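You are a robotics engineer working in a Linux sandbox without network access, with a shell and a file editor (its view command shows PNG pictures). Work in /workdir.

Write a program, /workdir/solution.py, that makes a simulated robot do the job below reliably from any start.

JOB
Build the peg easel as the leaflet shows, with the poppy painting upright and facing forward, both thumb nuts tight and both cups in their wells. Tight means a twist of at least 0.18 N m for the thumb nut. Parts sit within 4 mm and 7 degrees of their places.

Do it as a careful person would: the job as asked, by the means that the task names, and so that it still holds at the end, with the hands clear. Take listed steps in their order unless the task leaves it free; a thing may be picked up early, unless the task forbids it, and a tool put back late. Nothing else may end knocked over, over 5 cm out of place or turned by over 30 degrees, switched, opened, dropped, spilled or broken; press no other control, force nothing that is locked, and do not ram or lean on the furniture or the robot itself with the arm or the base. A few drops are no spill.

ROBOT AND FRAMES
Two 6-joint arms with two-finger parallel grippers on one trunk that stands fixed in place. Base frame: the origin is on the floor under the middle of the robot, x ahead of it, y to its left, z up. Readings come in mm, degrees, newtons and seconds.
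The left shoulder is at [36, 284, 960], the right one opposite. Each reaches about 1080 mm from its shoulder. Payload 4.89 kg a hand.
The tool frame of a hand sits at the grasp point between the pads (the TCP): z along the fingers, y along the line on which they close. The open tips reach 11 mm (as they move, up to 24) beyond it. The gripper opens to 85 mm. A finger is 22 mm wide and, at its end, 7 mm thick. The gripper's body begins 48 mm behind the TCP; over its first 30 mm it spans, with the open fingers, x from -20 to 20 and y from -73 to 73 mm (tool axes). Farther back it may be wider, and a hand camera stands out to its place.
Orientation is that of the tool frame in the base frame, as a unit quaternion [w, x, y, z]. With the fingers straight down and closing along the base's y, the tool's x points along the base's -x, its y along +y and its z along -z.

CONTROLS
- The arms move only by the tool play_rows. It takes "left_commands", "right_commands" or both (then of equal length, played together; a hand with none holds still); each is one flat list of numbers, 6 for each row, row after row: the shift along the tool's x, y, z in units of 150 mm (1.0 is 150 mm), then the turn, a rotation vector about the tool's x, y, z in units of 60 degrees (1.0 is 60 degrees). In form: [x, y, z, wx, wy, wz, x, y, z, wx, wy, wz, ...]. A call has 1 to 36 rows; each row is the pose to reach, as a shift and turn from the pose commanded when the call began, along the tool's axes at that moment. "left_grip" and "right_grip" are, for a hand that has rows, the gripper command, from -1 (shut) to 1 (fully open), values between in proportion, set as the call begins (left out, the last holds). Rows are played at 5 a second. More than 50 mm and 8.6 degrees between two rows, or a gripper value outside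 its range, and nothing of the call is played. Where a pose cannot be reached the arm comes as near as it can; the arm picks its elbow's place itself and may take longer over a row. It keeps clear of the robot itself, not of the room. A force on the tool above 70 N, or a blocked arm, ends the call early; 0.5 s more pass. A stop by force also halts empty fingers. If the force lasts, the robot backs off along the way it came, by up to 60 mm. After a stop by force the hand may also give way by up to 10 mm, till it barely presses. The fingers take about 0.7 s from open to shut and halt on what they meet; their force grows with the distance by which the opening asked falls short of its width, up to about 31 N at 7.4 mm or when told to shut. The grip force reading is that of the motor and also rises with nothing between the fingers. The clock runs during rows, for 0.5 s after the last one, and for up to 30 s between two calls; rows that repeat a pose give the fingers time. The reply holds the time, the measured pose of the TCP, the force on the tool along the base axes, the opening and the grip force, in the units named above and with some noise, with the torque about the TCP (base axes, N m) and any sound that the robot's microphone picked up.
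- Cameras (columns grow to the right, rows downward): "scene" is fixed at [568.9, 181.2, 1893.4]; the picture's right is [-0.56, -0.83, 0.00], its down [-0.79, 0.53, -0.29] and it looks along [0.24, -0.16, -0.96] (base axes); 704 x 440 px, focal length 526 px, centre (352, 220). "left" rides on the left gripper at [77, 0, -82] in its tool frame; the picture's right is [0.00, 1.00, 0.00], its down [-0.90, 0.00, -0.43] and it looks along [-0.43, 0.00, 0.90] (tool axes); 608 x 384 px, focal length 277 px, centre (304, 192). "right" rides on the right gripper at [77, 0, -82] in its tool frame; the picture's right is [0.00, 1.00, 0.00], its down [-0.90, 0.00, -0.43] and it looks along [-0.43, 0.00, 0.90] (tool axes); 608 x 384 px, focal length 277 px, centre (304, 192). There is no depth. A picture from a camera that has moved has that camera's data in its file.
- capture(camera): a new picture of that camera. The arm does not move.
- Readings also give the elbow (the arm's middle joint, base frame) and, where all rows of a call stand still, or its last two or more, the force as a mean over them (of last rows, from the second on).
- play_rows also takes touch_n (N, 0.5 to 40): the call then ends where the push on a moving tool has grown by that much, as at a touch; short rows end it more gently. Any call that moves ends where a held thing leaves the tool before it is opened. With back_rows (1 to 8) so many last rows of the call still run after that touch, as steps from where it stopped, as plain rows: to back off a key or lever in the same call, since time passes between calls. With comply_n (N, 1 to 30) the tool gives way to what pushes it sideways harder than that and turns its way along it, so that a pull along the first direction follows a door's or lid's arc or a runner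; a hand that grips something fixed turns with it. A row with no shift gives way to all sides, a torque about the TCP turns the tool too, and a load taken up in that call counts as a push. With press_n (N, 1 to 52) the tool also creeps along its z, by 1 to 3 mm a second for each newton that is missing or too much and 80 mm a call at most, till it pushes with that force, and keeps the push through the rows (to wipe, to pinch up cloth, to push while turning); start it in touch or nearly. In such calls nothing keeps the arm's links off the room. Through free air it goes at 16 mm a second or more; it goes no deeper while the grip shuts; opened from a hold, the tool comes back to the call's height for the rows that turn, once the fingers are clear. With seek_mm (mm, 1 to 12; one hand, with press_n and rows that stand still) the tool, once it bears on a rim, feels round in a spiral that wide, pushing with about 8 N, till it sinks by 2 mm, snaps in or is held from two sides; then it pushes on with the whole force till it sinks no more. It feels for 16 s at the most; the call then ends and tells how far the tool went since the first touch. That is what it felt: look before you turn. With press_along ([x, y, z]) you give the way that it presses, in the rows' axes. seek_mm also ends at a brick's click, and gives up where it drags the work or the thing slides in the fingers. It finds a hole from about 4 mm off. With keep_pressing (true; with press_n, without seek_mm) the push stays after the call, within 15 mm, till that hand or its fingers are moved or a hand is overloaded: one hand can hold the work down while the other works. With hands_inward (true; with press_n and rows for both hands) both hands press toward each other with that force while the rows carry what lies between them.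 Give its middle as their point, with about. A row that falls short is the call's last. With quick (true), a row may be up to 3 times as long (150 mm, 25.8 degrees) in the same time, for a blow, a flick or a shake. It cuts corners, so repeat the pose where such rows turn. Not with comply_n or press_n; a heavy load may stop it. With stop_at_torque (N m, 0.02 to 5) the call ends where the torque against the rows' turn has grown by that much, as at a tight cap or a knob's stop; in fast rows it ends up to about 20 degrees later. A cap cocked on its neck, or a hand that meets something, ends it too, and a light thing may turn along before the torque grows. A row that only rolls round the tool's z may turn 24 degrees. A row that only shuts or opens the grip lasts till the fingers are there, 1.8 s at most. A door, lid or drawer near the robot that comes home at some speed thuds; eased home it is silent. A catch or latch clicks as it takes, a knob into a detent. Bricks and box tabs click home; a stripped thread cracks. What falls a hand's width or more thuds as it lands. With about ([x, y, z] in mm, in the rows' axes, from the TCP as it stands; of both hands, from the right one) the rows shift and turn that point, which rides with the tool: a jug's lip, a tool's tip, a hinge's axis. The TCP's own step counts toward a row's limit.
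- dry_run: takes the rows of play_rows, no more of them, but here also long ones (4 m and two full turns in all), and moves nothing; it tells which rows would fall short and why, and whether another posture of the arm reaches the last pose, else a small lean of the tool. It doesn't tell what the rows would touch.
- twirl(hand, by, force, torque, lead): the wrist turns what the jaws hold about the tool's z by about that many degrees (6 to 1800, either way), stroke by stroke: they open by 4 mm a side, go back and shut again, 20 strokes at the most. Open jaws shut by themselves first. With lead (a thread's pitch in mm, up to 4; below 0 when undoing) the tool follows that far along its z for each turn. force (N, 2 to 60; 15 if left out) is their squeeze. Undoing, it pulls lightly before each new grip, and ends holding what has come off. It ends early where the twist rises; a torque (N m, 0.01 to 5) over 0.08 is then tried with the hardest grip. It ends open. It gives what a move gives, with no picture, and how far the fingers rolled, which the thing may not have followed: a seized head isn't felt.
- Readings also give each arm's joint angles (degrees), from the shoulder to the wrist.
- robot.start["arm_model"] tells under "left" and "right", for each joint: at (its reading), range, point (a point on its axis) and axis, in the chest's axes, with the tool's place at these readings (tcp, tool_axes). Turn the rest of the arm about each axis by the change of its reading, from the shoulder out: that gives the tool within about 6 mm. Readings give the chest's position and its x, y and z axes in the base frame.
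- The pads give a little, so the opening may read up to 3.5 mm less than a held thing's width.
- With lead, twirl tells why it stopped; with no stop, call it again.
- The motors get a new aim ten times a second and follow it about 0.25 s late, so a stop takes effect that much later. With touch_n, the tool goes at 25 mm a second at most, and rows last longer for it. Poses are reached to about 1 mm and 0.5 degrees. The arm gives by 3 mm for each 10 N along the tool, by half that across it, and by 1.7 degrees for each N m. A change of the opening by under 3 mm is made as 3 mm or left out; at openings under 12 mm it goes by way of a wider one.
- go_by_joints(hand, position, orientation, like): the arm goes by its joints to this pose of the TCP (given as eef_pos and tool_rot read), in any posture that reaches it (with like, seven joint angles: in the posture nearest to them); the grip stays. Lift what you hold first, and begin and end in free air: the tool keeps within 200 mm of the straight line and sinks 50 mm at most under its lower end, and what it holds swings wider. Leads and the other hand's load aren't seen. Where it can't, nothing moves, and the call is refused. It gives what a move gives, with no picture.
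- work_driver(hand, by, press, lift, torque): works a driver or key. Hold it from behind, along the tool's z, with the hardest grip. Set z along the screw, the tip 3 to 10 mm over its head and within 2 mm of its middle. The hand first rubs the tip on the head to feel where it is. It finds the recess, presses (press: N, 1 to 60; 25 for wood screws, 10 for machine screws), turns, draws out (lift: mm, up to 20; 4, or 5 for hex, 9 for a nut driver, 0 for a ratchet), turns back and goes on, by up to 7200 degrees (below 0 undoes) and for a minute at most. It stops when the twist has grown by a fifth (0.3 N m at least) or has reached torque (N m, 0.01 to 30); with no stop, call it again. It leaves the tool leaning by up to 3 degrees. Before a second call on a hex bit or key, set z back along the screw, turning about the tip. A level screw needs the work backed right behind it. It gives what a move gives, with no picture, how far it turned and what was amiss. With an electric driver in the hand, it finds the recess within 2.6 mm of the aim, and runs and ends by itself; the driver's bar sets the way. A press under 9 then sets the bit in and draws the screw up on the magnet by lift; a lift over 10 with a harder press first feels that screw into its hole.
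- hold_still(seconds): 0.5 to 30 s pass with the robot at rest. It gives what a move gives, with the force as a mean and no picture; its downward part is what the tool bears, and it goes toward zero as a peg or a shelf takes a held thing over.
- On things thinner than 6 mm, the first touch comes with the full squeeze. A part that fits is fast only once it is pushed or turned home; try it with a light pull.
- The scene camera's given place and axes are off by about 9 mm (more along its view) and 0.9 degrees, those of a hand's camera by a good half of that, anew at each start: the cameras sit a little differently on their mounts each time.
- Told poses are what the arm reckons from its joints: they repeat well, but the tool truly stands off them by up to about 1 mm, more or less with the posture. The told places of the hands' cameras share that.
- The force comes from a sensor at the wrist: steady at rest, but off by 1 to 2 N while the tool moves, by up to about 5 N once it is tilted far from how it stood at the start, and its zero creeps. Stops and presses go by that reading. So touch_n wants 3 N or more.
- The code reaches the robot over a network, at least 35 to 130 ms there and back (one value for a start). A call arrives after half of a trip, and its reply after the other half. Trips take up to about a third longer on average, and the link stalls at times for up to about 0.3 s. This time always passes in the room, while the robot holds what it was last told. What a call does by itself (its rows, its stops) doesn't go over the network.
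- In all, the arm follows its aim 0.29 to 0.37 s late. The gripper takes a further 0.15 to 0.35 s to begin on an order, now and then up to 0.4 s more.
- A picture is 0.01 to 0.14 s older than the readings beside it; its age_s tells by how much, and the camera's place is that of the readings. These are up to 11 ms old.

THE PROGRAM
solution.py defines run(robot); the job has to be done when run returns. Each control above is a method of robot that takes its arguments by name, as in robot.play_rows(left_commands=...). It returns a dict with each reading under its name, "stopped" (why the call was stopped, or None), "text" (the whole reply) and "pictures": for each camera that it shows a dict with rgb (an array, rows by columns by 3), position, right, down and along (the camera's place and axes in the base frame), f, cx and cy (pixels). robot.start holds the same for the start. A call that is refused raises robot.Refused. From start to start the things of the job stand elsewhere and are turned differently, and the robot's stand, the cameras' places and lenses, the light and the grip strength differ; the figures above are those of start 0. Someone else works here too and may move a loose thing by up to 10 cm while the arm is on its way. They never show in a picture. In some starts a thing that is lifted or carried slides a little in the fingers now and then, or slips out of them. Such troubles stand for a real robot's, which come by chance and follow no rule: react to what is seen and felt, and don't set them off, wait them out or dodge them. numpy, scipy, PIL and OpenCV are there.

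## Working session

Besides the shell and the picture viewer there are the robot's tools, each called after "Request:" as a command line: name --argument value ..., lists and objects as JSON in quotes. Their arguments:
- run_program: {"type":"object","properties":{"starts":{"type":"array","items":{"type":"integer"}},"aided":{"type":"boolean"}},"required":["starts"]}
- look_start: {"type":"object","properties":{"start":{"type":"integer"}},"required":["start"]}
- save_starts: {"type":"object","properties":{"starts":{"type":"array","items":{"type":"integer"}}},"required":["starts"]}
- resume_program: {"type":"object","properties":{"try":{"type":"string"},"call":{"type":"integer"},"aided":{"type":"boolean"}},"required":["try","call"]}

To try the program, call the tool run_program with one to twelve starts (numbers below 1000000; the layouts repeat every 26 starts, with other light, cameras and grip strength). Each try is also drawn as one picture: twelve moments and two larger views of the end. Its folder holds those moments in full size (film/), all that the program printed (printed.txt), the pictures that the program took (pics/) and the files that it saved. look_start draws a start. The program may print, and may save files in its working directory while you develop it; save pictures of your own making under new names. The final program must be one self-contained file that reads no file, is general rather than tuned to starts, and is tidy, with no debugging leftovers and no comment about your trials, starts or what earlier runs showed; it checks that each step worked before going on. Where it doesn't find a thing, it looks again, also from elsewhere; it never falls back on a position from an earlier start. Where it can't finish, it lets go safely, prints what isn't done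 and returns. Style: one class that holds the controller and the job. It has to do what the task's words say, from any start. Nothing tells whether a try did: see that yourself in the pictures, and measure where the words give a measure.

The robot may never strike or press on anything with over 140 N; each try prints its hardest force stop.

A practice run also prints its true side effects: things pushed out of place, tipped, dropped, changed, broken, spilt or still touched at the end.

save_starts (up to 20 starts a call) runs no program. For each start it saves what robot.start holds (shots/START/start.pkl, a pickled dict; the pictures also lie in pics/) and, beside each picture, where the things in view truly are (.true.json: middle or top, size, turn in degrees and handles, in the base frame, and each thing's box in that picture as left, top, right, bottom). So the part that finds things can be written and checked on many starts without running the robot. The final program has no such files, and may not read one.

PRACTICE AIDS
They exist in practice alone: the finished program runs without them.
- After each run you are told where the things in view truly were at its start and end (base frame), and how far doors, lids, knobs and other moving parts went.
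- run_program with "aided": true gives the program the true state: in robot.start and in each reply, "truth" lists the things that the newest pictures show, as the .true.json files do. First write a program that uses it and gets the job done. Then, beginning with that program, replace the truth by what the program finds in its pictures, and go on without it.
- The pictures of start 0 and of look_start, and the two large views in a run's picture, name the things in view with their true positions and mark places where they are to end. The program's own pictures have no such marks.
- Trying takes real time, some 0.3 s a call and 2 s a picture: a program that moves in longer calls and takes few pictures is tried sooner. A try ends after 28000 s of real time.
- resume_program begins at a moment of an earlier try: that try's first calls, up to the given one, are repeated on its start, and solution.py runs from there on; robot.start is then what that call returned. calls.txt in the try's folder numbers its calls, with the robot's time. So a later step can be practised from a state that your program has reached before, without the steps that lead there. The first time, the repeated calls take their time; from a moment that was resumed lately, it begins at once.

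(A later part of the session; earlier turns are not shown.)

```bash
cd /workdir && cat src/30_see.py src/50_look.py
```

```text
    # ------------------------------------------------------------ pictures and edge fitting

    def capture(self, side):
        """A picture of a hand's camera; the hand's aim is set to where the camera's place says it is."""
        shot = self.call("capture", camera=side)["pictures"][side]
        told, other = frame(shot["position"], shot["along"], shot["down"]), OTHER[side]
        self.aim[side] = told @ inverse(LENS)
        return Record(side=side, rgb=np.asarray(shot["rgb"]), f=shot["f"], gap=self.gap(side), layers={},
                      centre=np.array([shot["cx"], shot["cy"]]) - 0.5, told=told, error=EYE, tools=dict(self.aim),
                      other=self.body(other, self.aim[other], self.gap(other)))

    def lens(self, picture):
        return picture.told @ self.mount[picture.side] @ picture.error

    def layer(self, picture, name):
        """A picture prepared for one purpose: how much it shows of some colour, or a mask of the fingers or of the
        backdrop (the floor and wide grey faces, against which a cup's colour tells nothing)."""
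        if name not in picture.layers:
            if name == "fingers":
                mask = finger_mask(picture.gap, LENS @ self.mount[picture.side], picture)
                image = cv2.dilate(mask, np.ones((7, 7), np.uint8))
            elif name == "backdrop":
                lens, pixels = self.lens(picture), np.dstack(np.indices(picture.rgb.shape[:2])[::-1])
                sights = np.dstack([(pixels - picture.centre) / picture.f, np.ones(pixels.shape[:2])]) @ lens[:3, :3].T
                ahead = lens[0, 3] + sights[..., 0] * (lens[2, 3] - self.table.height) / np.maximum(-sights[..., 2], 0.01)
                grey = np.uint8(self.layer(picture, "metal") > 0.4)
                wide = cv2.morphologyEx(grey, cv2.MORPH_OPEN, np.ones((61, 61), np.uint8))
                image = np.float32(cv2.dilate(wide | (ahead < (self.table.near or 0)), np.ones((5, 5), np.uint8)))
            else:
                image = cv2.GaussianBlur(np.float32(picture.rgb), (0, 0), 0.7)
                r, g, b = cv2.split(image + 4)
                if name == "red":
                    image = np.clip(13 * (r - 2 * g + b) / (r + g + b) - 0.75, 0, 1)
                elif name == "brass":
                    glare = (g > 0.955 * r) & (r > 0.93 * g) & (g > 190) & (b < 0.9 * g)
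                    image = np.maximum(np.clip(10 * (g - b) / (g + b) - 2.2, 0, 1) * (r > 0.9 * g), glare)
                elif name in ("wood", "board"):
                    image = r + g - 1.6 * b
                elif name == "metal":
                    r, g, b = cv2.split(np.log(cv2.GaussianBlur(image, (0, 0), 1.0) + 8))
                    pink, warm = (r + b) / 2 - g, r - b
                    table = min(np.percentile(np.r_[0, pink[(warm < 0.15) & (g > 4.6)]], 25), -0.04)
                    image = np.float32(np.clip(60 * (pink - table - 0.022), 0, 1) * np.clip(12 * (0.24 - warm), 0, 1))
                elif name == "rim":
                    image = np.maximum(b - cv2.GaussianBlur(b, (0, 0), 1.6), 0)
                elif name == "canvas":
                    image = b
            picture.layers[name] = image
        return picture.layers[name]

    def pose_in(self, picture, thing):
        for side, held in self.held.items():
            if held is thing:
                return picture.tools[side] @ thing.grip
        return self.where(thing)

    def unblocked(self, eye, points, balls, poses):
        """Which points can be seen from eye past an arm's balls and past things, given as pairs of model and pose."""
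        rays = points - eye
        balls = balls[(balls[:, 3] > 3) & (length(balls[:, :3] - eye) - balls[:, 3] < length(rays).max(initial=0))]
        along = np.clip(rays @ (balls[:, :3] - eye).T / (rays ** 2).sum(1)[:, None], 0, 1)
        free = (length(eye + along[..., None] * rays[:, None] - balls[:, :3]) > balls[:, 3] + 1).all(1)
        for model, pose in poses:
            middle = carry(pose, model.middle) - eye
            along = np.clip(rays @ middle / (rays ** 2).sum(1), 0, 1)
            if model is not BOARD and (length(along[:, None] * rays - middle) < model.radius).any():
                for place, half, is_rod in model.solids:
                    free &= ~hidden(points, eye, pose @ place, half, is_rod)
        return free

    def in_sight(self, picture, points, without=None, border=4):
        """Which points the picture shows, hidden neither by an arm nor by a thing other than without."""
        lens = self.lens(picture)
        pixels, depth = project(picture, lens, points)
        size = np.array(picture.rgb.shape[1::-1])
        seen = (depth > 25) & (depth < 650) & ((pixels > border) & (pixels < size - 1 - border)).all(-1)
        u, v = np.int32(np.clip(pixels, 0, size - 1) + 0.5).T
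        seen &= self.layer(picture, "fingers")[v, u] == 0
        if seen.any():
            poses = [(t.model, self.pose_in(picture, t)) for t in self.things if t is not without]
            seen[seen] = self.unblocked(lens[:3, 3], points[seen], picture.other, poses)
        return seen

    def match(self, picture, thing, reach, slack=0):
        """The edges of the picture within reach pixels of a thing's outline, shifted as a whole by up to slack."""
        pose, lens, model = self.pose_in(picture, thing), self.lens(picture), thing.model
        points, tangents, out, kinds = outline(model, carry(inverse(pose), lens[:3, 3]), picture.f)
        world = carry(pose, points)
        is_floor = (kinds == 0) & (model is CUP and 2 in kinds)
        seen = self.in_sight(picture, world + 20 * is_floor[:, None] * unit(lens[:3, 3] - world), thing)
        if seen.sum() < 5:
            return None
        points, world, kinds = points[seen], world[seen], kinds[seen]
        pixels = project(picture, lens, world)[0]
        along = unit(project(picture, lens, carry(pose, points + tangents[seen]))[0] - pixels)
        normals = along[:, ::-1] * [1, -1]
        outward = project(picture, lens, carry(pose, points + out[seen]))[0] - pixels
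        normals *= np.where((outward * normals).sum(1) < 0, -1, 1)[:, None]
        steps = np.arange(-reach - slack - 2, reach + slack + 2.1, 0.5)
        spots = pixels[:, None] + steps[:, None] * normals[:, None]

        def slope(name):
            profile = sum(sample(self.layer(picture, name), spots + k * along[:, None]) for k in (-0.8, 0.8))
            return (profile[:, :-2] - profile[:, 2:]) / 2

        colours = slope("colours")
        strength = length(colours)
        if model.colour == "wood":
            strength *= np.where((colours @ [1, 1, -1.6] < 0) & (kinds[:, None] > 0), 0.4, 1)
        elif model.colour in ("red", "brass"):
            tinted = np.clip(cv2.blur(slope(model.colour), (7, 1)) * 8, 0.3, 2)
            strength *= np.choose(kinds[:, None], [1, tinted, colours.sum(2) > 0])
        shiny = model is CUP and pose[2, 2] > 0.6 and 2 in kinds
        if shiny:
            strength = np.where(kinds[:, None] == 2, 2 * sample(self.layer(picture, "rim"), spots)[:, 1:-1], strength)
        steps, rows = steps[1:-1], np.arange(len(points))
        centres = np.zeros(len(points))
        if slack:
            shifts = np.indices((2 * slack + 1,) * 2).reshape(2, -1).T - slack
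            shifts = shifts[length(shifts) <= slack]
            soft = cv2.blur(np.float32(strength / (strength + 20)), (5, 1))
            votes = soft[rows, np.int32(np.round((shifts @ normals.T - steps[0]) * 2))].mean(1)
            centres = normals @ shifts[np.argmax(votes * (1 - 0.1 * length(shifts) / slack))]
        inner = strength[:, 1:-1]
        peaks = (inner >= strength[:, :-2]) & (inner > strength[:, 2:])
        best = 1 + np.argmax(peaks * inner * np.exp(-((steps[1:-1] - centres[:, None]) / reach) ** 2), axis=1)
        before, top, after = (strength[rows, best + k] for k in (-1, 0, 1))
        offsets = steps[best] + np.clip(0.25 * (after - before) / np.maximum(2 * top - before - after, 1e-3), -1, 1)
        found = peaks[rows, best - 1] & (top > 6) & (np.abs(offsets - centres) < reach + 0.5)
        worth = np.choose(kinds, [0.4, 0.1, 1.0] if shiny else [0.4, 0.5, 0.7] if model is CUP else [0.5, 1.0, 2.5])
        raised = (world[:, 2] > self.table.height + BOARD_THICKNESS + 3) | (model is BOARD)
        return Record(picture=picture, thing=thing, points=points, normals=normals, offsets=offsets,
                      pixels=pixels + offsets[:, None] * normals, weights=found * np.minimum(top / 18, 1),
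                      worth=worth * np.where(raised, 1, 0.3))

    def unknown(self, owner, key, spread, pivot=EYE):
        """An unknown of a fit: the pose owner[key] may be off by about spread (mm, degrees) in the axes of pivot."""
        return Record(owner=owner, key=key, spread=np.array(spread, float), pivot=pivot, start=owner[key],
                      x=np.zeros(6), thing=None)

    def freedom(self, thing, spread, pivot=None):
        """The unknown for a thing's grip, seat or pose, as it is held, mounted or loose."""
        if self.is_held(thing):
            key, middle = "grip", shift(z=12)
        elif thing.seat is not None:
            key, middle = "seat", thing.seat
        else:
            key, middle = "pose", shift(*carry(thing.pose, thing.model.middle))
        unknown = self.unknown(vars(thing), key, spread, middle if pivot is None else pivot)
        unknown.thing = thing
        return unknown

    def residuals(self, match, unknowns):
        """Pixel errors of matched edges and their slopes over the unknowns."""
        picture, thing = match.picture, match.thing
        pose, lens = self.pose_in(picture, thing), self.lens(picture)
        world = carry(pose, match.points)
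        pixels, depth = project(picture, lens, world)
        errors = ((pixels - match.pixels) * match.normals).sum(1)
        inward = -((pixels - picture.centre) * match.normals).sum(1)
        push = np.c_[match.normals * picture.f, inward] / depth[:, None] @ lens[:3, :3].T
        slopes = np.zeros((len(errors), 6 * len(unknowns)))
        for k, unknown in enumerate(unknowns):
            if unknown.owner is vars(picture) or unknown.key == picture.side:
                sign, pivot = -1, lens
            elif unknown.thing is thing:
                sign, pivot = 1, pose @ inverse(getattr(thing, unknown.key)) @ unknown.pivot @ shift(*unknown.x[:3])
            elif unknown.thing is not None and unknown.thing.model is BASE and thing.seat is not None:
                sign, pivot = 1, unknown.pivot @ shift(*unknown.x[:3])
            else:
                continue
            lever = np.radians(np.cross(world - pivot[:3, 3], push))
            slopes[:, 6 * k:6 * k + 6] = sign * np.c_[push @ pivot[:3, :3], lever @ pivot[:3, :3]]
        return errors, slopes

    def fit(self, pictures, unknowns, reaches=(5, 3, 2, 1.5), slack=0, also=()):
        """Adjusts the unknowns till the outlines of their things (and of also) lie on the pictures' edges."""
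        things = [u.thing for u in unknowns if u.thing] + list(also)
        prior = np.concatenate([0.5 / u.spread for u in unknowns]) ** 2
        for stage, reach in enumerate(reaches):
            matches = [self.match(p, t, reach, 0 if stage else slack) for p in pictures for t in things]
            matches = [m for m in matches if m]
            if not matches:
                break
            trust = np.concatenate([m.weights for m in matches])
            for scale in (2 + slack * (not stage), 0.6, 0.35, 0.35):
                errors, slopes = (np.concatenate(p) for p in zip(*(self.residuals(m, unknowns) for m in matches)))
                weighted = slopes.T * trust / (1 + (errors / (scale * reach)) ** 2) ** 2
                x = np.concatenate([u.x for u in unknowns])
                x -= np.linalg.solve(weighted @ slopes + np.diag(prior), weighted @ errors + prior * x)
                for unknown, part in zip(unknowns, x.reshape(-1, 6)):
                    unknown.x = part
                    step = unknown.pivot @ twist(part) @ inverse(unknown.pivot)
                    unknown.owner[unknown.key] = step @ unknown.start if unknown.thing else unknown.start @ step
        for side, thing in self.held.items():
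            if thing:
                thing.pose = self.aim[side] @ thing.grip

    def agreement(self, pictures, thing, tolerance=1.0):
        """The share of a thing's outline that lies on edges of the pictures, and how many points tell."""
        hits, total = 0.0, 0.0
        for match in filter(None, (self.match(picture, thing, 2.5) for picture in pictures)):
            hits += (match.worth * match.weights * np.exp(-(match.offsets / (1.3 * tolerance)) ** 4)).sum()
            total += match.worth.sum()
        return hits / (total + 3), total


    # ------------------------------------------------------------ looking

    def survey(self, jitter):
        """Pictures of the whole table from both hands."""
        views = [(800, 440, 330, -10, 8), (840, 280, 300, -80, 5), (830, 40, 320, -70, -12),
                 (810, 60, 320, 0, 0), (820, 90, 290, 100, 8), (800, 300, 320, 70, 12)]
        pictures = []
        for side, sign in SIDES.items():
            if self.held[side]:
                continue
            self.park_other(side)
            for view in views:
                x, y, distance, yaw, pitch = view + jitter * self.random.normal(size=5) * [30, 40, 15, 15, 5]
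                pose = turn("z", yaw * sign) @ turn("y", pitch) @ DOWN
                pose = shift(*[x, y * sign, self.table.height] - carry(pose @ LENS, [0, -36, distance + 10])) @ pose
                if self.route(side, pose) is not None:
                    self.travel(side, pose, gap=85)
                    pictures.append(self.capture(side))
        return pictures

    def calibrate(self, pictures, things, reaches, slack=0):
        """Fits how the cameras sit on the hands together with the poses of things."""
        unknowns = [self.unknown(self.mount, side, [5, 5, 6, 0.6, 0.6, 0.6]) for side in SIDES]
        for thing in things:
            flat = thing.model is BASE or thing.model is BOARD
            unknowns.append(self.freedom(thing, [10, 10, 0.05, 0.05, 0.05, 5] if flat else [3, 3, 2, 2, 2, 2]))
        self.fit(pictures, unknowns, reaches, slack)

    def find_base(self, pictures):
        """Finds the base, and with it roughly how the cameras sit on the hands."""
        for pose in self.outline_guesses(BASE, BASE.rests[0], pictures, self.window(), 3):
            base, self.mount = self.new_thing(BASE, pose), {side: EYE for side in SIDES}
            self.calibrate(pictures, [base], (4, 4, 3, 2, 1.5, 1.5), slack=14)
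            if self.likeness(pictures, base) > BASE.enough:
                self.base, self.things = base, [base]
                return

    def find_edges(self, pictures):
        """Finds the table's near edge, and the foot of the leaflet behind the boards."""
        boards = np.mean([board.pose[0, 3] for board in self.all_of(BOARD)])
        grid = self.grid(((boards - 290, -500), (boards - 165, 500)), 2.0)
        edges = self.slopes_from_above(pictures, "canvas", grid, self.table.height).real.mean(1)
        self.table.near, self.table.far = grid[0][np.argmax(edges), 0], boards + 170

    def window(self, beyond=0):
        """The corners of the part of the table on which things are looked for."""
        near, far = self.table.near or 600, self.table.far or 1060
        return np.array([(near, -590 - beyond), (far + beyond, 590 + beyond)])

    def take_stock(self):
        """Finds the table's edge and every part, looking again from other places for what is missing."""
        pictures = []
        for attempt in range(4):
            pictures += self.survey(jitter=attempt > 0)
            if not self.base:
                self.find_base(pictures)
            for model, count in STOCK if self.base else ():
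                if len(self.all_of(model)) < count:
                    rests = model.rests if attempt else model.rests[:1]
                    for likeness, thing in self.search(model, pictures, self.window(), rests, 3 + 2 * count + attempt):
                        if likeness > model.enough and len(self.all_of(model)) < count and not self.crowded(thing):
                            self.things.append(thing)
                    if model is BOARD and len(self.all_of(model)) == count:
                        self.find_edges(pictures)
            missing = [model.name for model, count in STOCK if len(self.all_of(model)) < count]
            if not missing:
                break
        else:
            raise Setback("not found: " + ", ".join(missing))
        self.calibrate(pictures, [t for t in self.things if t.model.colour in ("wood", "board")], (2, 1.5))
        self.things.append(self.new_thing(RACK, self.all_of(PAINTING)[0].pose))

    def vantage(self, side, points, distance, slants, taken=(), without=None, coming=()):
        """A tool pose within easy reach that shows the points well, from another side than the eyes taken.

        It keeps clear of the poses that the other tool is coming to.
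        """
        centre, other = points.mean(0), np.vstack([self.other_arm(side, pose) for pose in [None, *coming]])
        balls = self.body(OTHER[side], self.aim[OTHER[side]], self.gap(OTHER[side]))
        things = [(t.model, self.where(t)) for t in self.things if t is not without]
        rolls = np.array([turn("z", roll) for roll in range(0, 360, 30)])
        poses, costs = [], []
        for slant, azimuth in product({*slants, min(slants) - 15}, range(0, 360, 20)):
            ray = shift(*centre) @ turn("z", azimuth) @ turn("y", 180 - slant)
            alike = sum(max(0, 1 - angle(-ray[:3, 2], before - centre) / 60) for before in taken)
            for scale in (1, 1.25, 1.6):
                hid = 1 - self.unblocked(carry(ray, [0, 0, -scale * distance]), points, balls, things).mean()
                poses += list(ray @ rolls @ shift(0, 0.12 * scale * distance, -scale * distance) @ inverse(LENS))
                costs += [5 * hid + 4 * alike + 3 * (scale - 1) + 0.7 * (slant not in slants)] * len(rolls)
        joints, spare = self.solve_joints(side, poses)
        effort = length((joints - self.solve_joints(side, self.aim[side])[0]) * [1, 1, 0.6, 0.6, 0.6, 0.3])
        order = [k for k in np.argsort(costs + effort / 100) if spare[k] > 10]
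        clear = (poses[k] for k in order if self.free_room(side, poses[k], other, 85) > 14)
        return next((pose for pose in islice(clear, 6) if self.route(side, pose) is not None), None)

    def look_at(self, side, points, distance, count, slants=(20, 35), without=None):
        """Up to count pictures of the points from different sides."""
        pictures = []
        for _ in range(count):
            taken = [picture.told[:3, 3] for picture in pictures]
            pose = self.vantage(side, points, distance, slants, taken, without)
            if pose is None:
                self.park_other(side)
                pose = self.vantage(side, points, distance, slants, taken, without)
            if pose is not None:
                self.travel(side, pose, gap=85)
                pictures.append(self.capture(side))
        return pictures

    def loose(self):
        return [t for t in self.things if t.seat is None and t.model.grasps and not self.is_held(t)]

    def is_gone(self, pictures, thing):
        """Whether the pictures show a thing's place well, and the thing is not there."""
        shown = sum(self.in_sight(p, carry(thing.pose, thing.model.cloud), thing).mean() for p in pictures
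                    if length(p.told[:3, 3] - self.middle(thing)) < 380)
        if shown < 1.3 or self.likeness(pictures, thing) > 0.8 * thing.model.enough:
            return False
        before = thing.pose
        if self.settle(pictures, thing, rough=True) > thing.model.enough:
            return False
        thing.pose = before
        return True

    def lose(self, thing):
        """Books a thing as fallen to the table, to be looked for."""
        thing.pose, thing.seat = shift(*self.middle(thing)[:2], self.table.height) @ thing.model.rests[0], None
        self.lost.append(thing)

    def free_hand(self, thing):
        """The empty hand that is nearest to a thing."""
        return max((side for side in SIDES if not self.held[side]), key=lambda s: SIDES[s] * (self.middle(thing)[1] - 1))

    def find_again(self, thing):
        """Looks for a thing that is not where it was: first around that place, then all over the table."""
        model, centre = thing.model, np.r_[self.middle(thing)[:2], self.table.height + 10]
        family = self.family(thing)
        side = self.free_hand(thing)
        around = centre + np.vstack([ring(70, 8)[0], ring(130, 8)[0]])
        pictures = []
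        for reach in (150, 1000, 1000):
            if reach < 1000:
                pictures += self.look_at(side, around, 330 if len(family) == 1 else 470, 3, (10, 25), thing)
            else:
                pictures += self.survey(jitter=len(pictures) > 3)
            window = np.clip([centre[:2] - reach, centre[:2] + reach], *self.window(90))
            everything, self.things = self.things, [t for t in self.things if not any(t is f for f in family)]
            found = [t for likeness, t in self.search(model, pictures, window, model.rests)
                     if likeness > model.enough and not self.crowded(t)]
            self.things = everything
            if found:
                thing.pose = found[0].pose
                return
        raise Setback(f"the {model.name} cannot be found")

    def inspect(self, thing, side):
        """Measures a loose thing from close by, and follows up whatever is seen to have been moved."""
        model = thing.model
        for _ in range(3):
            pictures = self.look_at(side, carry(thing.pose, model.cloud[::3]), 165 + 0.7 * model.radius,
                                    3 if model.round else 2, without=thing)
            others = [t for t in self.loose() if t is not thing and self.is_gone(pictures, t)]
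            best = self.unstick(pictures, thing, self.settle(pictures, thing, rough=True))
            if model.round and best < 0.8:
                window = self.middle(thing)[:2] + [[-30, -30], [30, 30]]
                everything, self.things = self.things, [t for t in self.things if t is not thing]
                for likeness, other in self.search(model, pictures, window, model.rests, 2):
                    if likeness > best and not self.crowded(other):
                        best, thing.pose = likeness, other.pose
                self.things = everything
            for other in others + [thing] * int(best < model.enough):
                self.find_again(other)
            if best >= model.enough and not others:
                return pictures
        raise Setback(f"the {model.name} cannot be made out")
```

```bash
cd /workdir && cat src/60_plan.py src/70_hand.py
```

```text
    # ------------------------------------------------------------ choosing grasps

    def strain(self, side, poses, gap, without=(), brush=0.0):
        """The cost of the tool passing through poses: low with room and reach to spare, infinite without.

        After setbacks the costs are shaken, so that another way gets its turn.
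        """
        joints, spare = self.solve_joints(side, poses)
        if spare.min() < 3 or np.abs(np.diff(joints, axis=0)).max() > 60:
            return np.inf
        least = 40.0
        for pose in poses:
            balls = self.body(side, pose, gap)
            balls[:, 3] += 4 * (balls[:, 3] > 12) + 6 * (balls[:, 3] > 44)
            least = min(least, self.room(balls, without, ground=6) + brush)
            if least < 1.2:
                return np.inf
        roll = np.abs(joints[:, 5]).max()
        return 8 / least + 20 / (spare.min() + 5) + roll / 400 + max(roll - 155, 0) / 8 + self.doubt * self.random.random()

    def pick_options(self, side, thing, pose):
        """For each grasp that can take the thing at pose: its cost, the thing's pose as a twin, and the opening."""
        options, family = {}, self.family(thing)
        if thing.model.round and abs(pose[2, 2]) < 0.99:
            pose = frame(pose[:3, 3], pose[:3, 2], np.cross(UP, pose[:3, 2]))
        for index, grasp in enumerate(thing.model.grasps):
            tools = [(pose @ twin, pose @ twin @ grasp.pose) for twin in thing.model.twins]
            tools = [pair for pair in tools if pair[1][2, 2] < -0.5 and abs(pair[1][2, 1]) < 0.8]
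            for place, tool in tools:
                path = [tool, tool @ shift(z=-20), tool @ shift(z=-60), shift(z=40) @ tool]
                for margin, brush, extra in ((14, 0, 0), (7, 0, 1), (6, 2.5, 6)):
                    cost = extra + 2 * (1 + tool[2, 2]) + 2 * abs(tool[2, 1]) + grasp.cost
                    if cost < options.get(index, [np.inf])[0]:
                        cost += self.strain(side, path, grasp.width + margin, family[:1], brush)
                        if cost < options.get(index, [np.inf])[0]:
                            options[index] = (cost, place, grasp.width + margin)
        return options

    def seat_of(self, task, twin, height=0.0):
        """A part's pose on the base, height mm short of its seat, as the uprights that take it really stand."""
        pose = shift(*-height * task.way) @ task.seat @ twin
        hosts = [t for t in self.all_of(UPRIGHT) if t.seat is not None and np.sign(t.seat[0, 3]) in task.hosts]
        if not hosts:
            return pose
        top = UPRIGHT.cloud[UPRIGHT.cloud[:, 2] > 170]
        meant, real = (np.vstack([carry(getattr(t, key), top) for t in hosts]) for key in ("meant", "seat"))
        rotation = Rotation.align_vectors(real - real.mean(0), meant - meant.mean(0))[0]
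        return shift(*real.mean(0)) @ spin(rotation.as_rotvec(degrees=True)) @ shift(*-meant.mean(0)) @ pose

    def approach(self, task, twin, grip, height):
        """The tool pose that holds a part height mm short of its seat."""
        return self.base.pose @ self.seat_of(task, twin, height) @ inverse(grip)

    def stop_short(self, task, grip, width):
        """How far from its seat a part comes to a stop: a nut at its thread, a peg where the fingertips would touch."""
        if task.model is not PEG:
            return THREAD_LENGTH * (task.model is NUT)
        corners = carry(inverse(grip), [[x, 0, tip(width)] for x in (-11, 11)])
        return max(0.0, 2 - corners[:, 2].min())

    def seat_option(self, side, thing, task, grip, width):
        """The cost of mounting a part that is held with this grip, and the twin of its seat that is easiest."""
        short = self.stop_short(task, grip, width)
        heights = np.linspace(short * (task.model is PEG), task.entry + 25, 3 + int(task.entry / 40))
        best = (np.inf, None)
        if short > 13 or task.model is NUT and angle(grip[:3, 2], -UP) > 8:
            return best
        for twin in task.model.twins:
            path = [self.approach(task, twin, grip, height) for height in heights]
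            if path[0][2, 2] < 0.1:
                cost = self.strain(side, [path[0] @ shift(z=-45)] + path, width + 10, [thing])
                best = min(best, (cost, twin), key=lambda option: option[0])
        return best

    def seat_costs(self, thing, task):
        return {side: [self.seat_option(side, thing, task, inverse(grasp.pose), grasp.width)[0]
                       for grasp in thing.model.grasps] for side in SIDES}

    def choose(self, thing, pose, follow_costs):
        """The cheapest way to take a thing at pose, given what each grasp costs afterwards; None if there is none."""
        plans = [Record(cost=cost + follow_costs[side][index], side=side, grasp=thing.model.grasps[index], pose=place,
                        opening=opening)
                 for side in SIDES if min(follow_costs[side]) < np.inf
                 for index, (cost, place, opening) in self.pick_options(side, thing, pose).items()]
        return min((plan for plan in plans if plan.cost < np.inf), key=lambda plan: plan.cost, default=None)

    def free_places(self, thing, rest, toward):
        """Poses in which a thing would rest clear of everything else; roomy ones with y near toward come first."""
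        model, places, boards = thing.model, [], self.all_of(BOARD)
        window = (self.table.near + 50, -495), (self.table.near + 300, 500)
        for (x, y), yaw in product(np.dstack(self.grid(window, 45)).reshape(-1, 2),
                                   range(0, 360, 360 if model.round and abs(rest[2, 2]) > 0.99 else 45)):
            pose = shift(x, y, self.table.height) @ turn("z", yaw) @ rest
            points = carry(pose, model.cloud[::2])
            over = np.min([np.max(np.abs(carry(inverse(b.pose), points)[:, :2]) - [150, 130], axis=1) for b in boards], 0)
            if points[:, 0].min() > self.table.near + 25 and (over.min() > 6 or over.max() < -12):
                lift = BOARD_THICKNESS * (over.max() < 0)
                room = min(self.room_among(dots(points + lift * UP), [thing] + boards, 40),
                           distances(points, self.site, FOOTPRINT).min())
                if room > 12:
                    remote = abs(x - self.table.near - 110) + 0.6 * abs(y - toward)
                    places.append((remote / 10 - room, len(places), shift(z=lift) @ pose))
        return [place[2] for place in sorted(places)]

    def choose_detour(self, thing, seat_costs):
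        """The cheapest way to take a thing and lay it anew that leads on to a grasp that can mount it, or None."""
        def options(pose):
            return {(side, k): option for side in SIDES for k, option in self.pick_options(side, thing, pose).items()}

        now, places = options(thing.pose), {}
        later = {(side, k): cost for side in SIDES for k, cost in enumerate(seat_costs[side])}
        stops = [options(place) for rest in thing.model.lays for toward in (thing.pose[1, 3], 0) if now
                 for place in self.free_places(thing, rest, toward)[:24]]
        for stop in 3 * stops:
            onward = min((cost + later[key] for key, (cost, _, _) in stop.items()), default=np.inf) + 5
            for key, (cost, place, _) in stop.items():
                if cost + onward < later[key]:
                    later[key], places[key] = cost + onward, place
        plans = [Record(cost=cost + later[side, k], side=side, grasp=thing.model.grasps[k], pose=pose, opening=opening,
                        place=places[side, k]) for (side, k), (cost, pose, opening) in now.items() if (side, k) in places]
        return min(plans, key=lambda plan: plan.cost, default=None)

    def choose_drag(self, thing):
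        """A way to draw a hemmed-in thing out with the fingertips on its top; None if there is none."""
        model, boards = thing.model, self.all_of(BOARD)
        points, bulk = carry(thing.pose, model.cloud) + 3 * UP, carry(thing.pose, model.solids[0][0][:3, 3])
        top = bulk + 99 * UP * crossing(bulk[None], bulk + 99 * UP, thing.pose @ model.solids[0][0], *model.solids[0][1:])[1]
        least, moves = min(self.room_among(dots(points), [thing]), 2) - 0.5, []
        for move in np.vstack([ring(distance, 16)[0] for distance in (20, 35, 55)]):
            way = np.vstack([points + share * move for share in (0.25, 0.5, 0.75, 1)])
            if self.room_among(dots(way), [thing]) > least and (bulk + move)[0] > self.table.near + 40:
                room = self.room_among(dots(points + move), [thing] + boards, 60)
                moves.append((length(move) / 8 - room - 3 * self.doubt * self.random.random(), len(moves), move))
        plans, gap = [], 22 * (model is CUP and thing.pose[2, 2] > 0.6)
        for _, _, move in sorted(moves)[:10]:
            is_free = any(self.pick_options(side, thing, shift(*move) @ thing.pose) for side in SIDES)
            for side, yaw, tilt in product(SIDES, range(0, 360, 30), (0, 25, -25)):
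                tool = shift(*top) @ turn("z", yaw) @ shift(z=0.2 * abs(tilt)) @ turn("y", 180 + tilt) @ shift(z=-tip(gap))
                path = [tool @ shift(z=-50), tool, shift(*move) @ tool, shift(*move) @ tool @ shift(z=-50)]
                cost = self.strain(side, path, gap, [thing]) + abs(tilt) / 10 + 10 * (not is_free)
                plans.append(Record(cost=cost, side=side, tool=tool, move=move, gap=gap))
            if min(plan.cost for plan in plans) < 10:
                break
        return min((plan for plan in plans if plan.cost < np.inf), key=lambda plan: plan.cost, default=None)

    def base_at(self, pose):
        """Points of the base, and of what is built on it, if it stood at pose."""
        return dots(carry(pose @ inverse(self.base.pose), self.cloud(self.base)))

    def choose_carry(self, goal):
        """A hand, a grasp and a low way by which the base gets to goal; None if there is none."""
        base, plans = self.base, []
        family = self.family(base)
        rotation = untwist(inverse(base.pose) @ goal)[5]
        ways = []
        for yaw in (rotation, rotation - 360 * np.sign(rotation))[:1 + (abs(rotation) > 150)]:
            for lift, early in product((14, 28, 48), (1, 0.5, 2)):
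                steps = np.linspace(0, 1, 6 + int(abs(yaw) / 8))
                way = [shift(*(goal - base.pose)[:3, 3] * t ** early + lift * UP) @ base.pose @ turn("z", yaw * t)
                       for t in steps]
                if min(self.room(self.base_at(pose), family) for pose in way) > 6:
                    ways += [way + [goal]] * int(self.room_among(self.base_at(goal), family) > 1)
                    break
        for side, way in product(SIDES, ways):
            for index, (cost, _, opening) in self.pick_options(side, base, base.pose).items():
                grasp = BASE.grasps[index]
                path = [pose @ grasp.pose for pose in way] + [goal @ grasp.pose @ shift(z=-60)]
                start, base.pose = base.pose, goal
                cost += self.strain(side, path[-3:], opening, family[:1])
                base.pose = start
                cost += self.strain(side, path, opening, family)
                plans.append(Record(cost=cost, side=side, grasp=grasp, pose=base.pose, opening=opening, way=way))
        return min((plan for plan in plans if plan.cost < np.inf), key=lambda plan: plan.cost, default=None)

    # ------------------------------------------------------------ taking and setting down

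    def still_holds(self, side):
        thing = self.held[side]
        return bool(thing) and max(thing.width - 6, 1) < self.gap(side) < thing.width + 4

    def check_hold(self, side):
        if not self.still_holds(side):
            raise Setback(f"the {self.held[side].model.name} has left the fingers")

    def shows_depth(self, thing, pictures):
        """Whether the pictures tell how far a held thing is from its hand's camera; a cup mirrors too much for that."""
        return len(pictures) > 1 and thing.model is not CUP

    def grip_freedom(self, thing, pictures):
        free = self.shows_depth(thing, pictures) or not thing.model.round
        return self.freedom(thing, [3, 0.4, 2 if free else 0.15, 0.7, 5 if free else 1.5, 0.7], SIGHT)

    def fit_grip(self, side, pictures):
        """Fits how a thing sits in the fingers; the hand's own picture is the first."""
        thing = self.held[side]
        start, tries, deep = thing.grip, [], self.shows_depth(thing, pictures)
        trials = [(depth, 0) for depth in (0, 3, -3, 6, -6)] if deep else [(0, 0), (0, 8)]
        for attempt in range(len(trials) + 12):
            if attempt < len(trials):
                slide, slack = shift(z=trials[attempt][0]), trials[attempt][1]
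            elif max(tries)[0] < thing.model.enough:
                slide = twist(self.random.normal(size=6) * [4, 0, 3 * deep, 0, 8, 0])
            else:
                break
            thing.grip = SIGHT @ slide @ inverse(SIGHT) @ start
            self.fit(pictures, [self.grip_freedom(thing, pictures)], (5, 3, 2, 1.5), slack)
            tries.append((self.likeness(pictures, thing), attempt, thing.grip))
        likeness, _, thing.grip = max(tries)
        thing.pose = self.aim[side] @ thing.grip
        return likeness

    def measure_grip(self, side):
        self.check_hold(side)
        return self.fit_grip(side, [self.capture(side)])

    def grasp(self, thing, plan, pictures):
        """Closes the fingers on a loose thing, after a last look that it is still there."""
        side, grasp = plan.side, plan.grasp
        thing.pose = plan.pose
        if self.arm_room(side, [plan.pose @ grasp.pose]) < 90:
            self.park_other(side)
        self.travel(side, plan.pose @ grasp.pose @ shift(z=-60), gap=plan.opening)
        picture = self.capture(side)
        self.settle(pictures + [picture], thing)
        if self.likeness([picture], thing) < (0.85 - 0.1 * self.doubt) * thing.model.enough:
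            raise Setback(f"the {thing.model.name} is no longer where it was")
        tool = self.where(thing) @ grasp.pose
        self.line(side, tool @ shift(z=-26))
        self.line(side, tool, step=5, touch_n=6)
        if apart(self.tool(side), tool)[0] > 3:
            self.line(side, tool @ shift(z=-60))
            raise Setback(f"the fingers met something on their way to the {thing.model.name}")
        self.set_gap(side, 0)
        thing.grip, thing.width, self.held[side] = inverse(grasp.pose), grasp.width, thing
        if not self.still_holds(side):
            self.draw_back(side, plan.opening)
            raise Setback(f"the fingers missed the {thing.model.name}")
        thing.pose, thing.seat = self.aim[side] @ thing.grip, None

    def take(self, thing, plan, pictures):
        self.grasp(thing, plan, pictures)
        self.line(plan.side, shift(z=40) @ self.aim[plan.side], step=12)
        self.measure_grip(plan.side)

    def draw_back(self, side, opening):
        """Opens the fingers and draws them back."""
        self.held[side] = None
        if self.gap(side) < opening - 3:
            self.play(side, [self.aim[side]] * 5, min(opening, 85))
        if apart(self.tool(side), self.aim[side])[0] > 1.5:
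            self.aim[side] = self.tool(side)
        for back in (50, 30):
            if self.solve_joints(side, self.aim[side] @ shift(z=-back))[1] > 0:
                self.line(side, self.aim[side] @ shift(z=-back), step=12)
                break

    def set_down(self, side, place):
        """Lowers what a hand holds onto place till it touches, and lets go."""
        thing = self.held[side]
        self.line(side, shift(z=6) @ place @ inverse(thing.grip), step=12)
        self.line(side, shift(z=-3) @ place @ inverse(thing.grip), step=2, touch_n=4)
        self.draw_back(side, thing.width + 12)
        thing.pose = place

    def move_base(self, goal):
        """Lifts the base a little and carries it to goal, in two goes if it is far; tells whether there was a way."""
        base = self.base
        for _ in range(6):
            pictures = self.inspect(base, self.free_hand(base))
            distance, turned = apart(base.pose, goal)
            if distance < 10 and turned < 4:
                return True
            if self.room_among(self.base_at(goal), self.family(base)) < 2:
                return False
            stops = [goal] + [goal @ turn("z", yaw) for yaw in (90, -90, 180) if distance > 15]
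            plan = next(filter(None, map(self.choose_carry, stops)), None)
            if plan is None:
                return False
            self.park_other(plan.side)
            self.grasp(base, plan, pictures)
            self.line(plan.side, plan.way[0] @ plan.grasp.pose, step=8)
            if self.play(plan.side, [pose @ plan.grasp.pose for pose in plan.way[1:-1]]):
                raise Setback("the base was stopped on its way")
            self.set_down(plan.side, plan.way[-1])
        raise Setback("the base does not stay at its place")

    def make_room(self):
        """Lays the loose thing elsewhere that is nearest to the base or to its site."""
        balls = np.vstack([self.base_at(self.base.pose), self.base_at(self.site)])
        thing = min((t for t in self.loose() if t is not self.base),
                    key=lambda t: self.room_among(balls, [other for other in self.things if other is not t], 500))
        pictures = self.inspect(thing, self.free_hand(thing))
        plan = self.choose(thing, thing.pose, {side: [0] * len(thing.model.grasps) for side in SIDES})
        if plan is None:
            return self.drag(thing)
        self.take(thing, plan, pictures)
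        self.put_away(plan.side)

    def lay_down(self, side, place):
        thing = self.held[side]
        self.travel(side, shift(z=40) @ place @ inverse(thing.grip))
        self.measure_grip(side)
        self.set_down(side, place)

    def put_away(self, side):
        """Lays what a hand holds at a free place: as it lies best, or else as it hangs."""
        thing = self.held[side]
        model = thing.model
        for rest in (model.rests[0], resting(DOWN @ thing.grip, model.cloud, model.middle)):
            places = self.free_places(thing, rest, thing.pose[1, 3])[:100]
            for place, twin in product(places, model.twins[::3] if model.round else model.twins):
                tool = place @ twin @ inverse(thing.grip)
                path = [tool, tool @ shift(z=-50), shift(z=40) @ tool]
                if tool[2, 2] < -0.5 and self.strain(side, path, thing.width + 12, [thing]) < np.inf:
                    return self.lay_down(side, place @ twin)
        raise Setback(f"there is no place to lay the {model.name}")

    def drag(self, thing):
        """Draws a thing that no grasp can take to where there is more room."""
        plan = self.choose_drag(thing)
        if plan is None:
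            raise Setback(f"no grasp can take the {thing.model.name}")
        side, tool = plan.side, plan.tool
        self.park_other(side)
        self.travel(side, tool @ shift(z=-50), gap=plan.gap)
        self.line(side, shift(z=10) @ tool)
        if self.line(side, shift(z=-5) @ tool, step=2, touch_n=3):
            rows = [shift(*share * plan.move) @ self.aim[side] for share in np.linspace(0, 1, int(length(plan.move) / 3))]
            self.play(side, rows, press_n=4, press_along=(-tool[2, :3]).tolist())
            thing.pose = shift(*plan.move) @ thing.pose
        self.line(side, shift(z=10) @ self.aim[side], step=5)
        self.line(side, self.aim[side] @ shift(z=-40))

    def fetch(self, task):
        """Takes a part for task in a grasp that can mount it, laying it down anew first if need be; gives the hand."""
        for _ in range(6):
            things = [t for t in self.loose() if t.model is task.model]
            costs = self.seat_costs(things[0], task)
            plans = [self.choose(t, t.pose, costs) for t in things]
            thing, plan = min(zip(things, plans), key=lambda pair: pair[1].cost if pair[1] else np.inf)
            pictures = self.inspect(thing, plan.side if plan else self.free_hand(thing))
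            costs = self.seat_costs(thing, task)
            plan = self.choose(thing, thing.pose, costs)
            if plan:
                self.take(thing, plan, pictures)
                return plan.side
            plan = self.choose_detour(thing, costs)
            if plan:
                self.take(thing, plan, pictures)
                self.lay_down(plan.side, plan.place)
            else:
                self.drag(thing)
        raise Setback(f"the {task.model.name} cannot be brought into a fit grasp")
```

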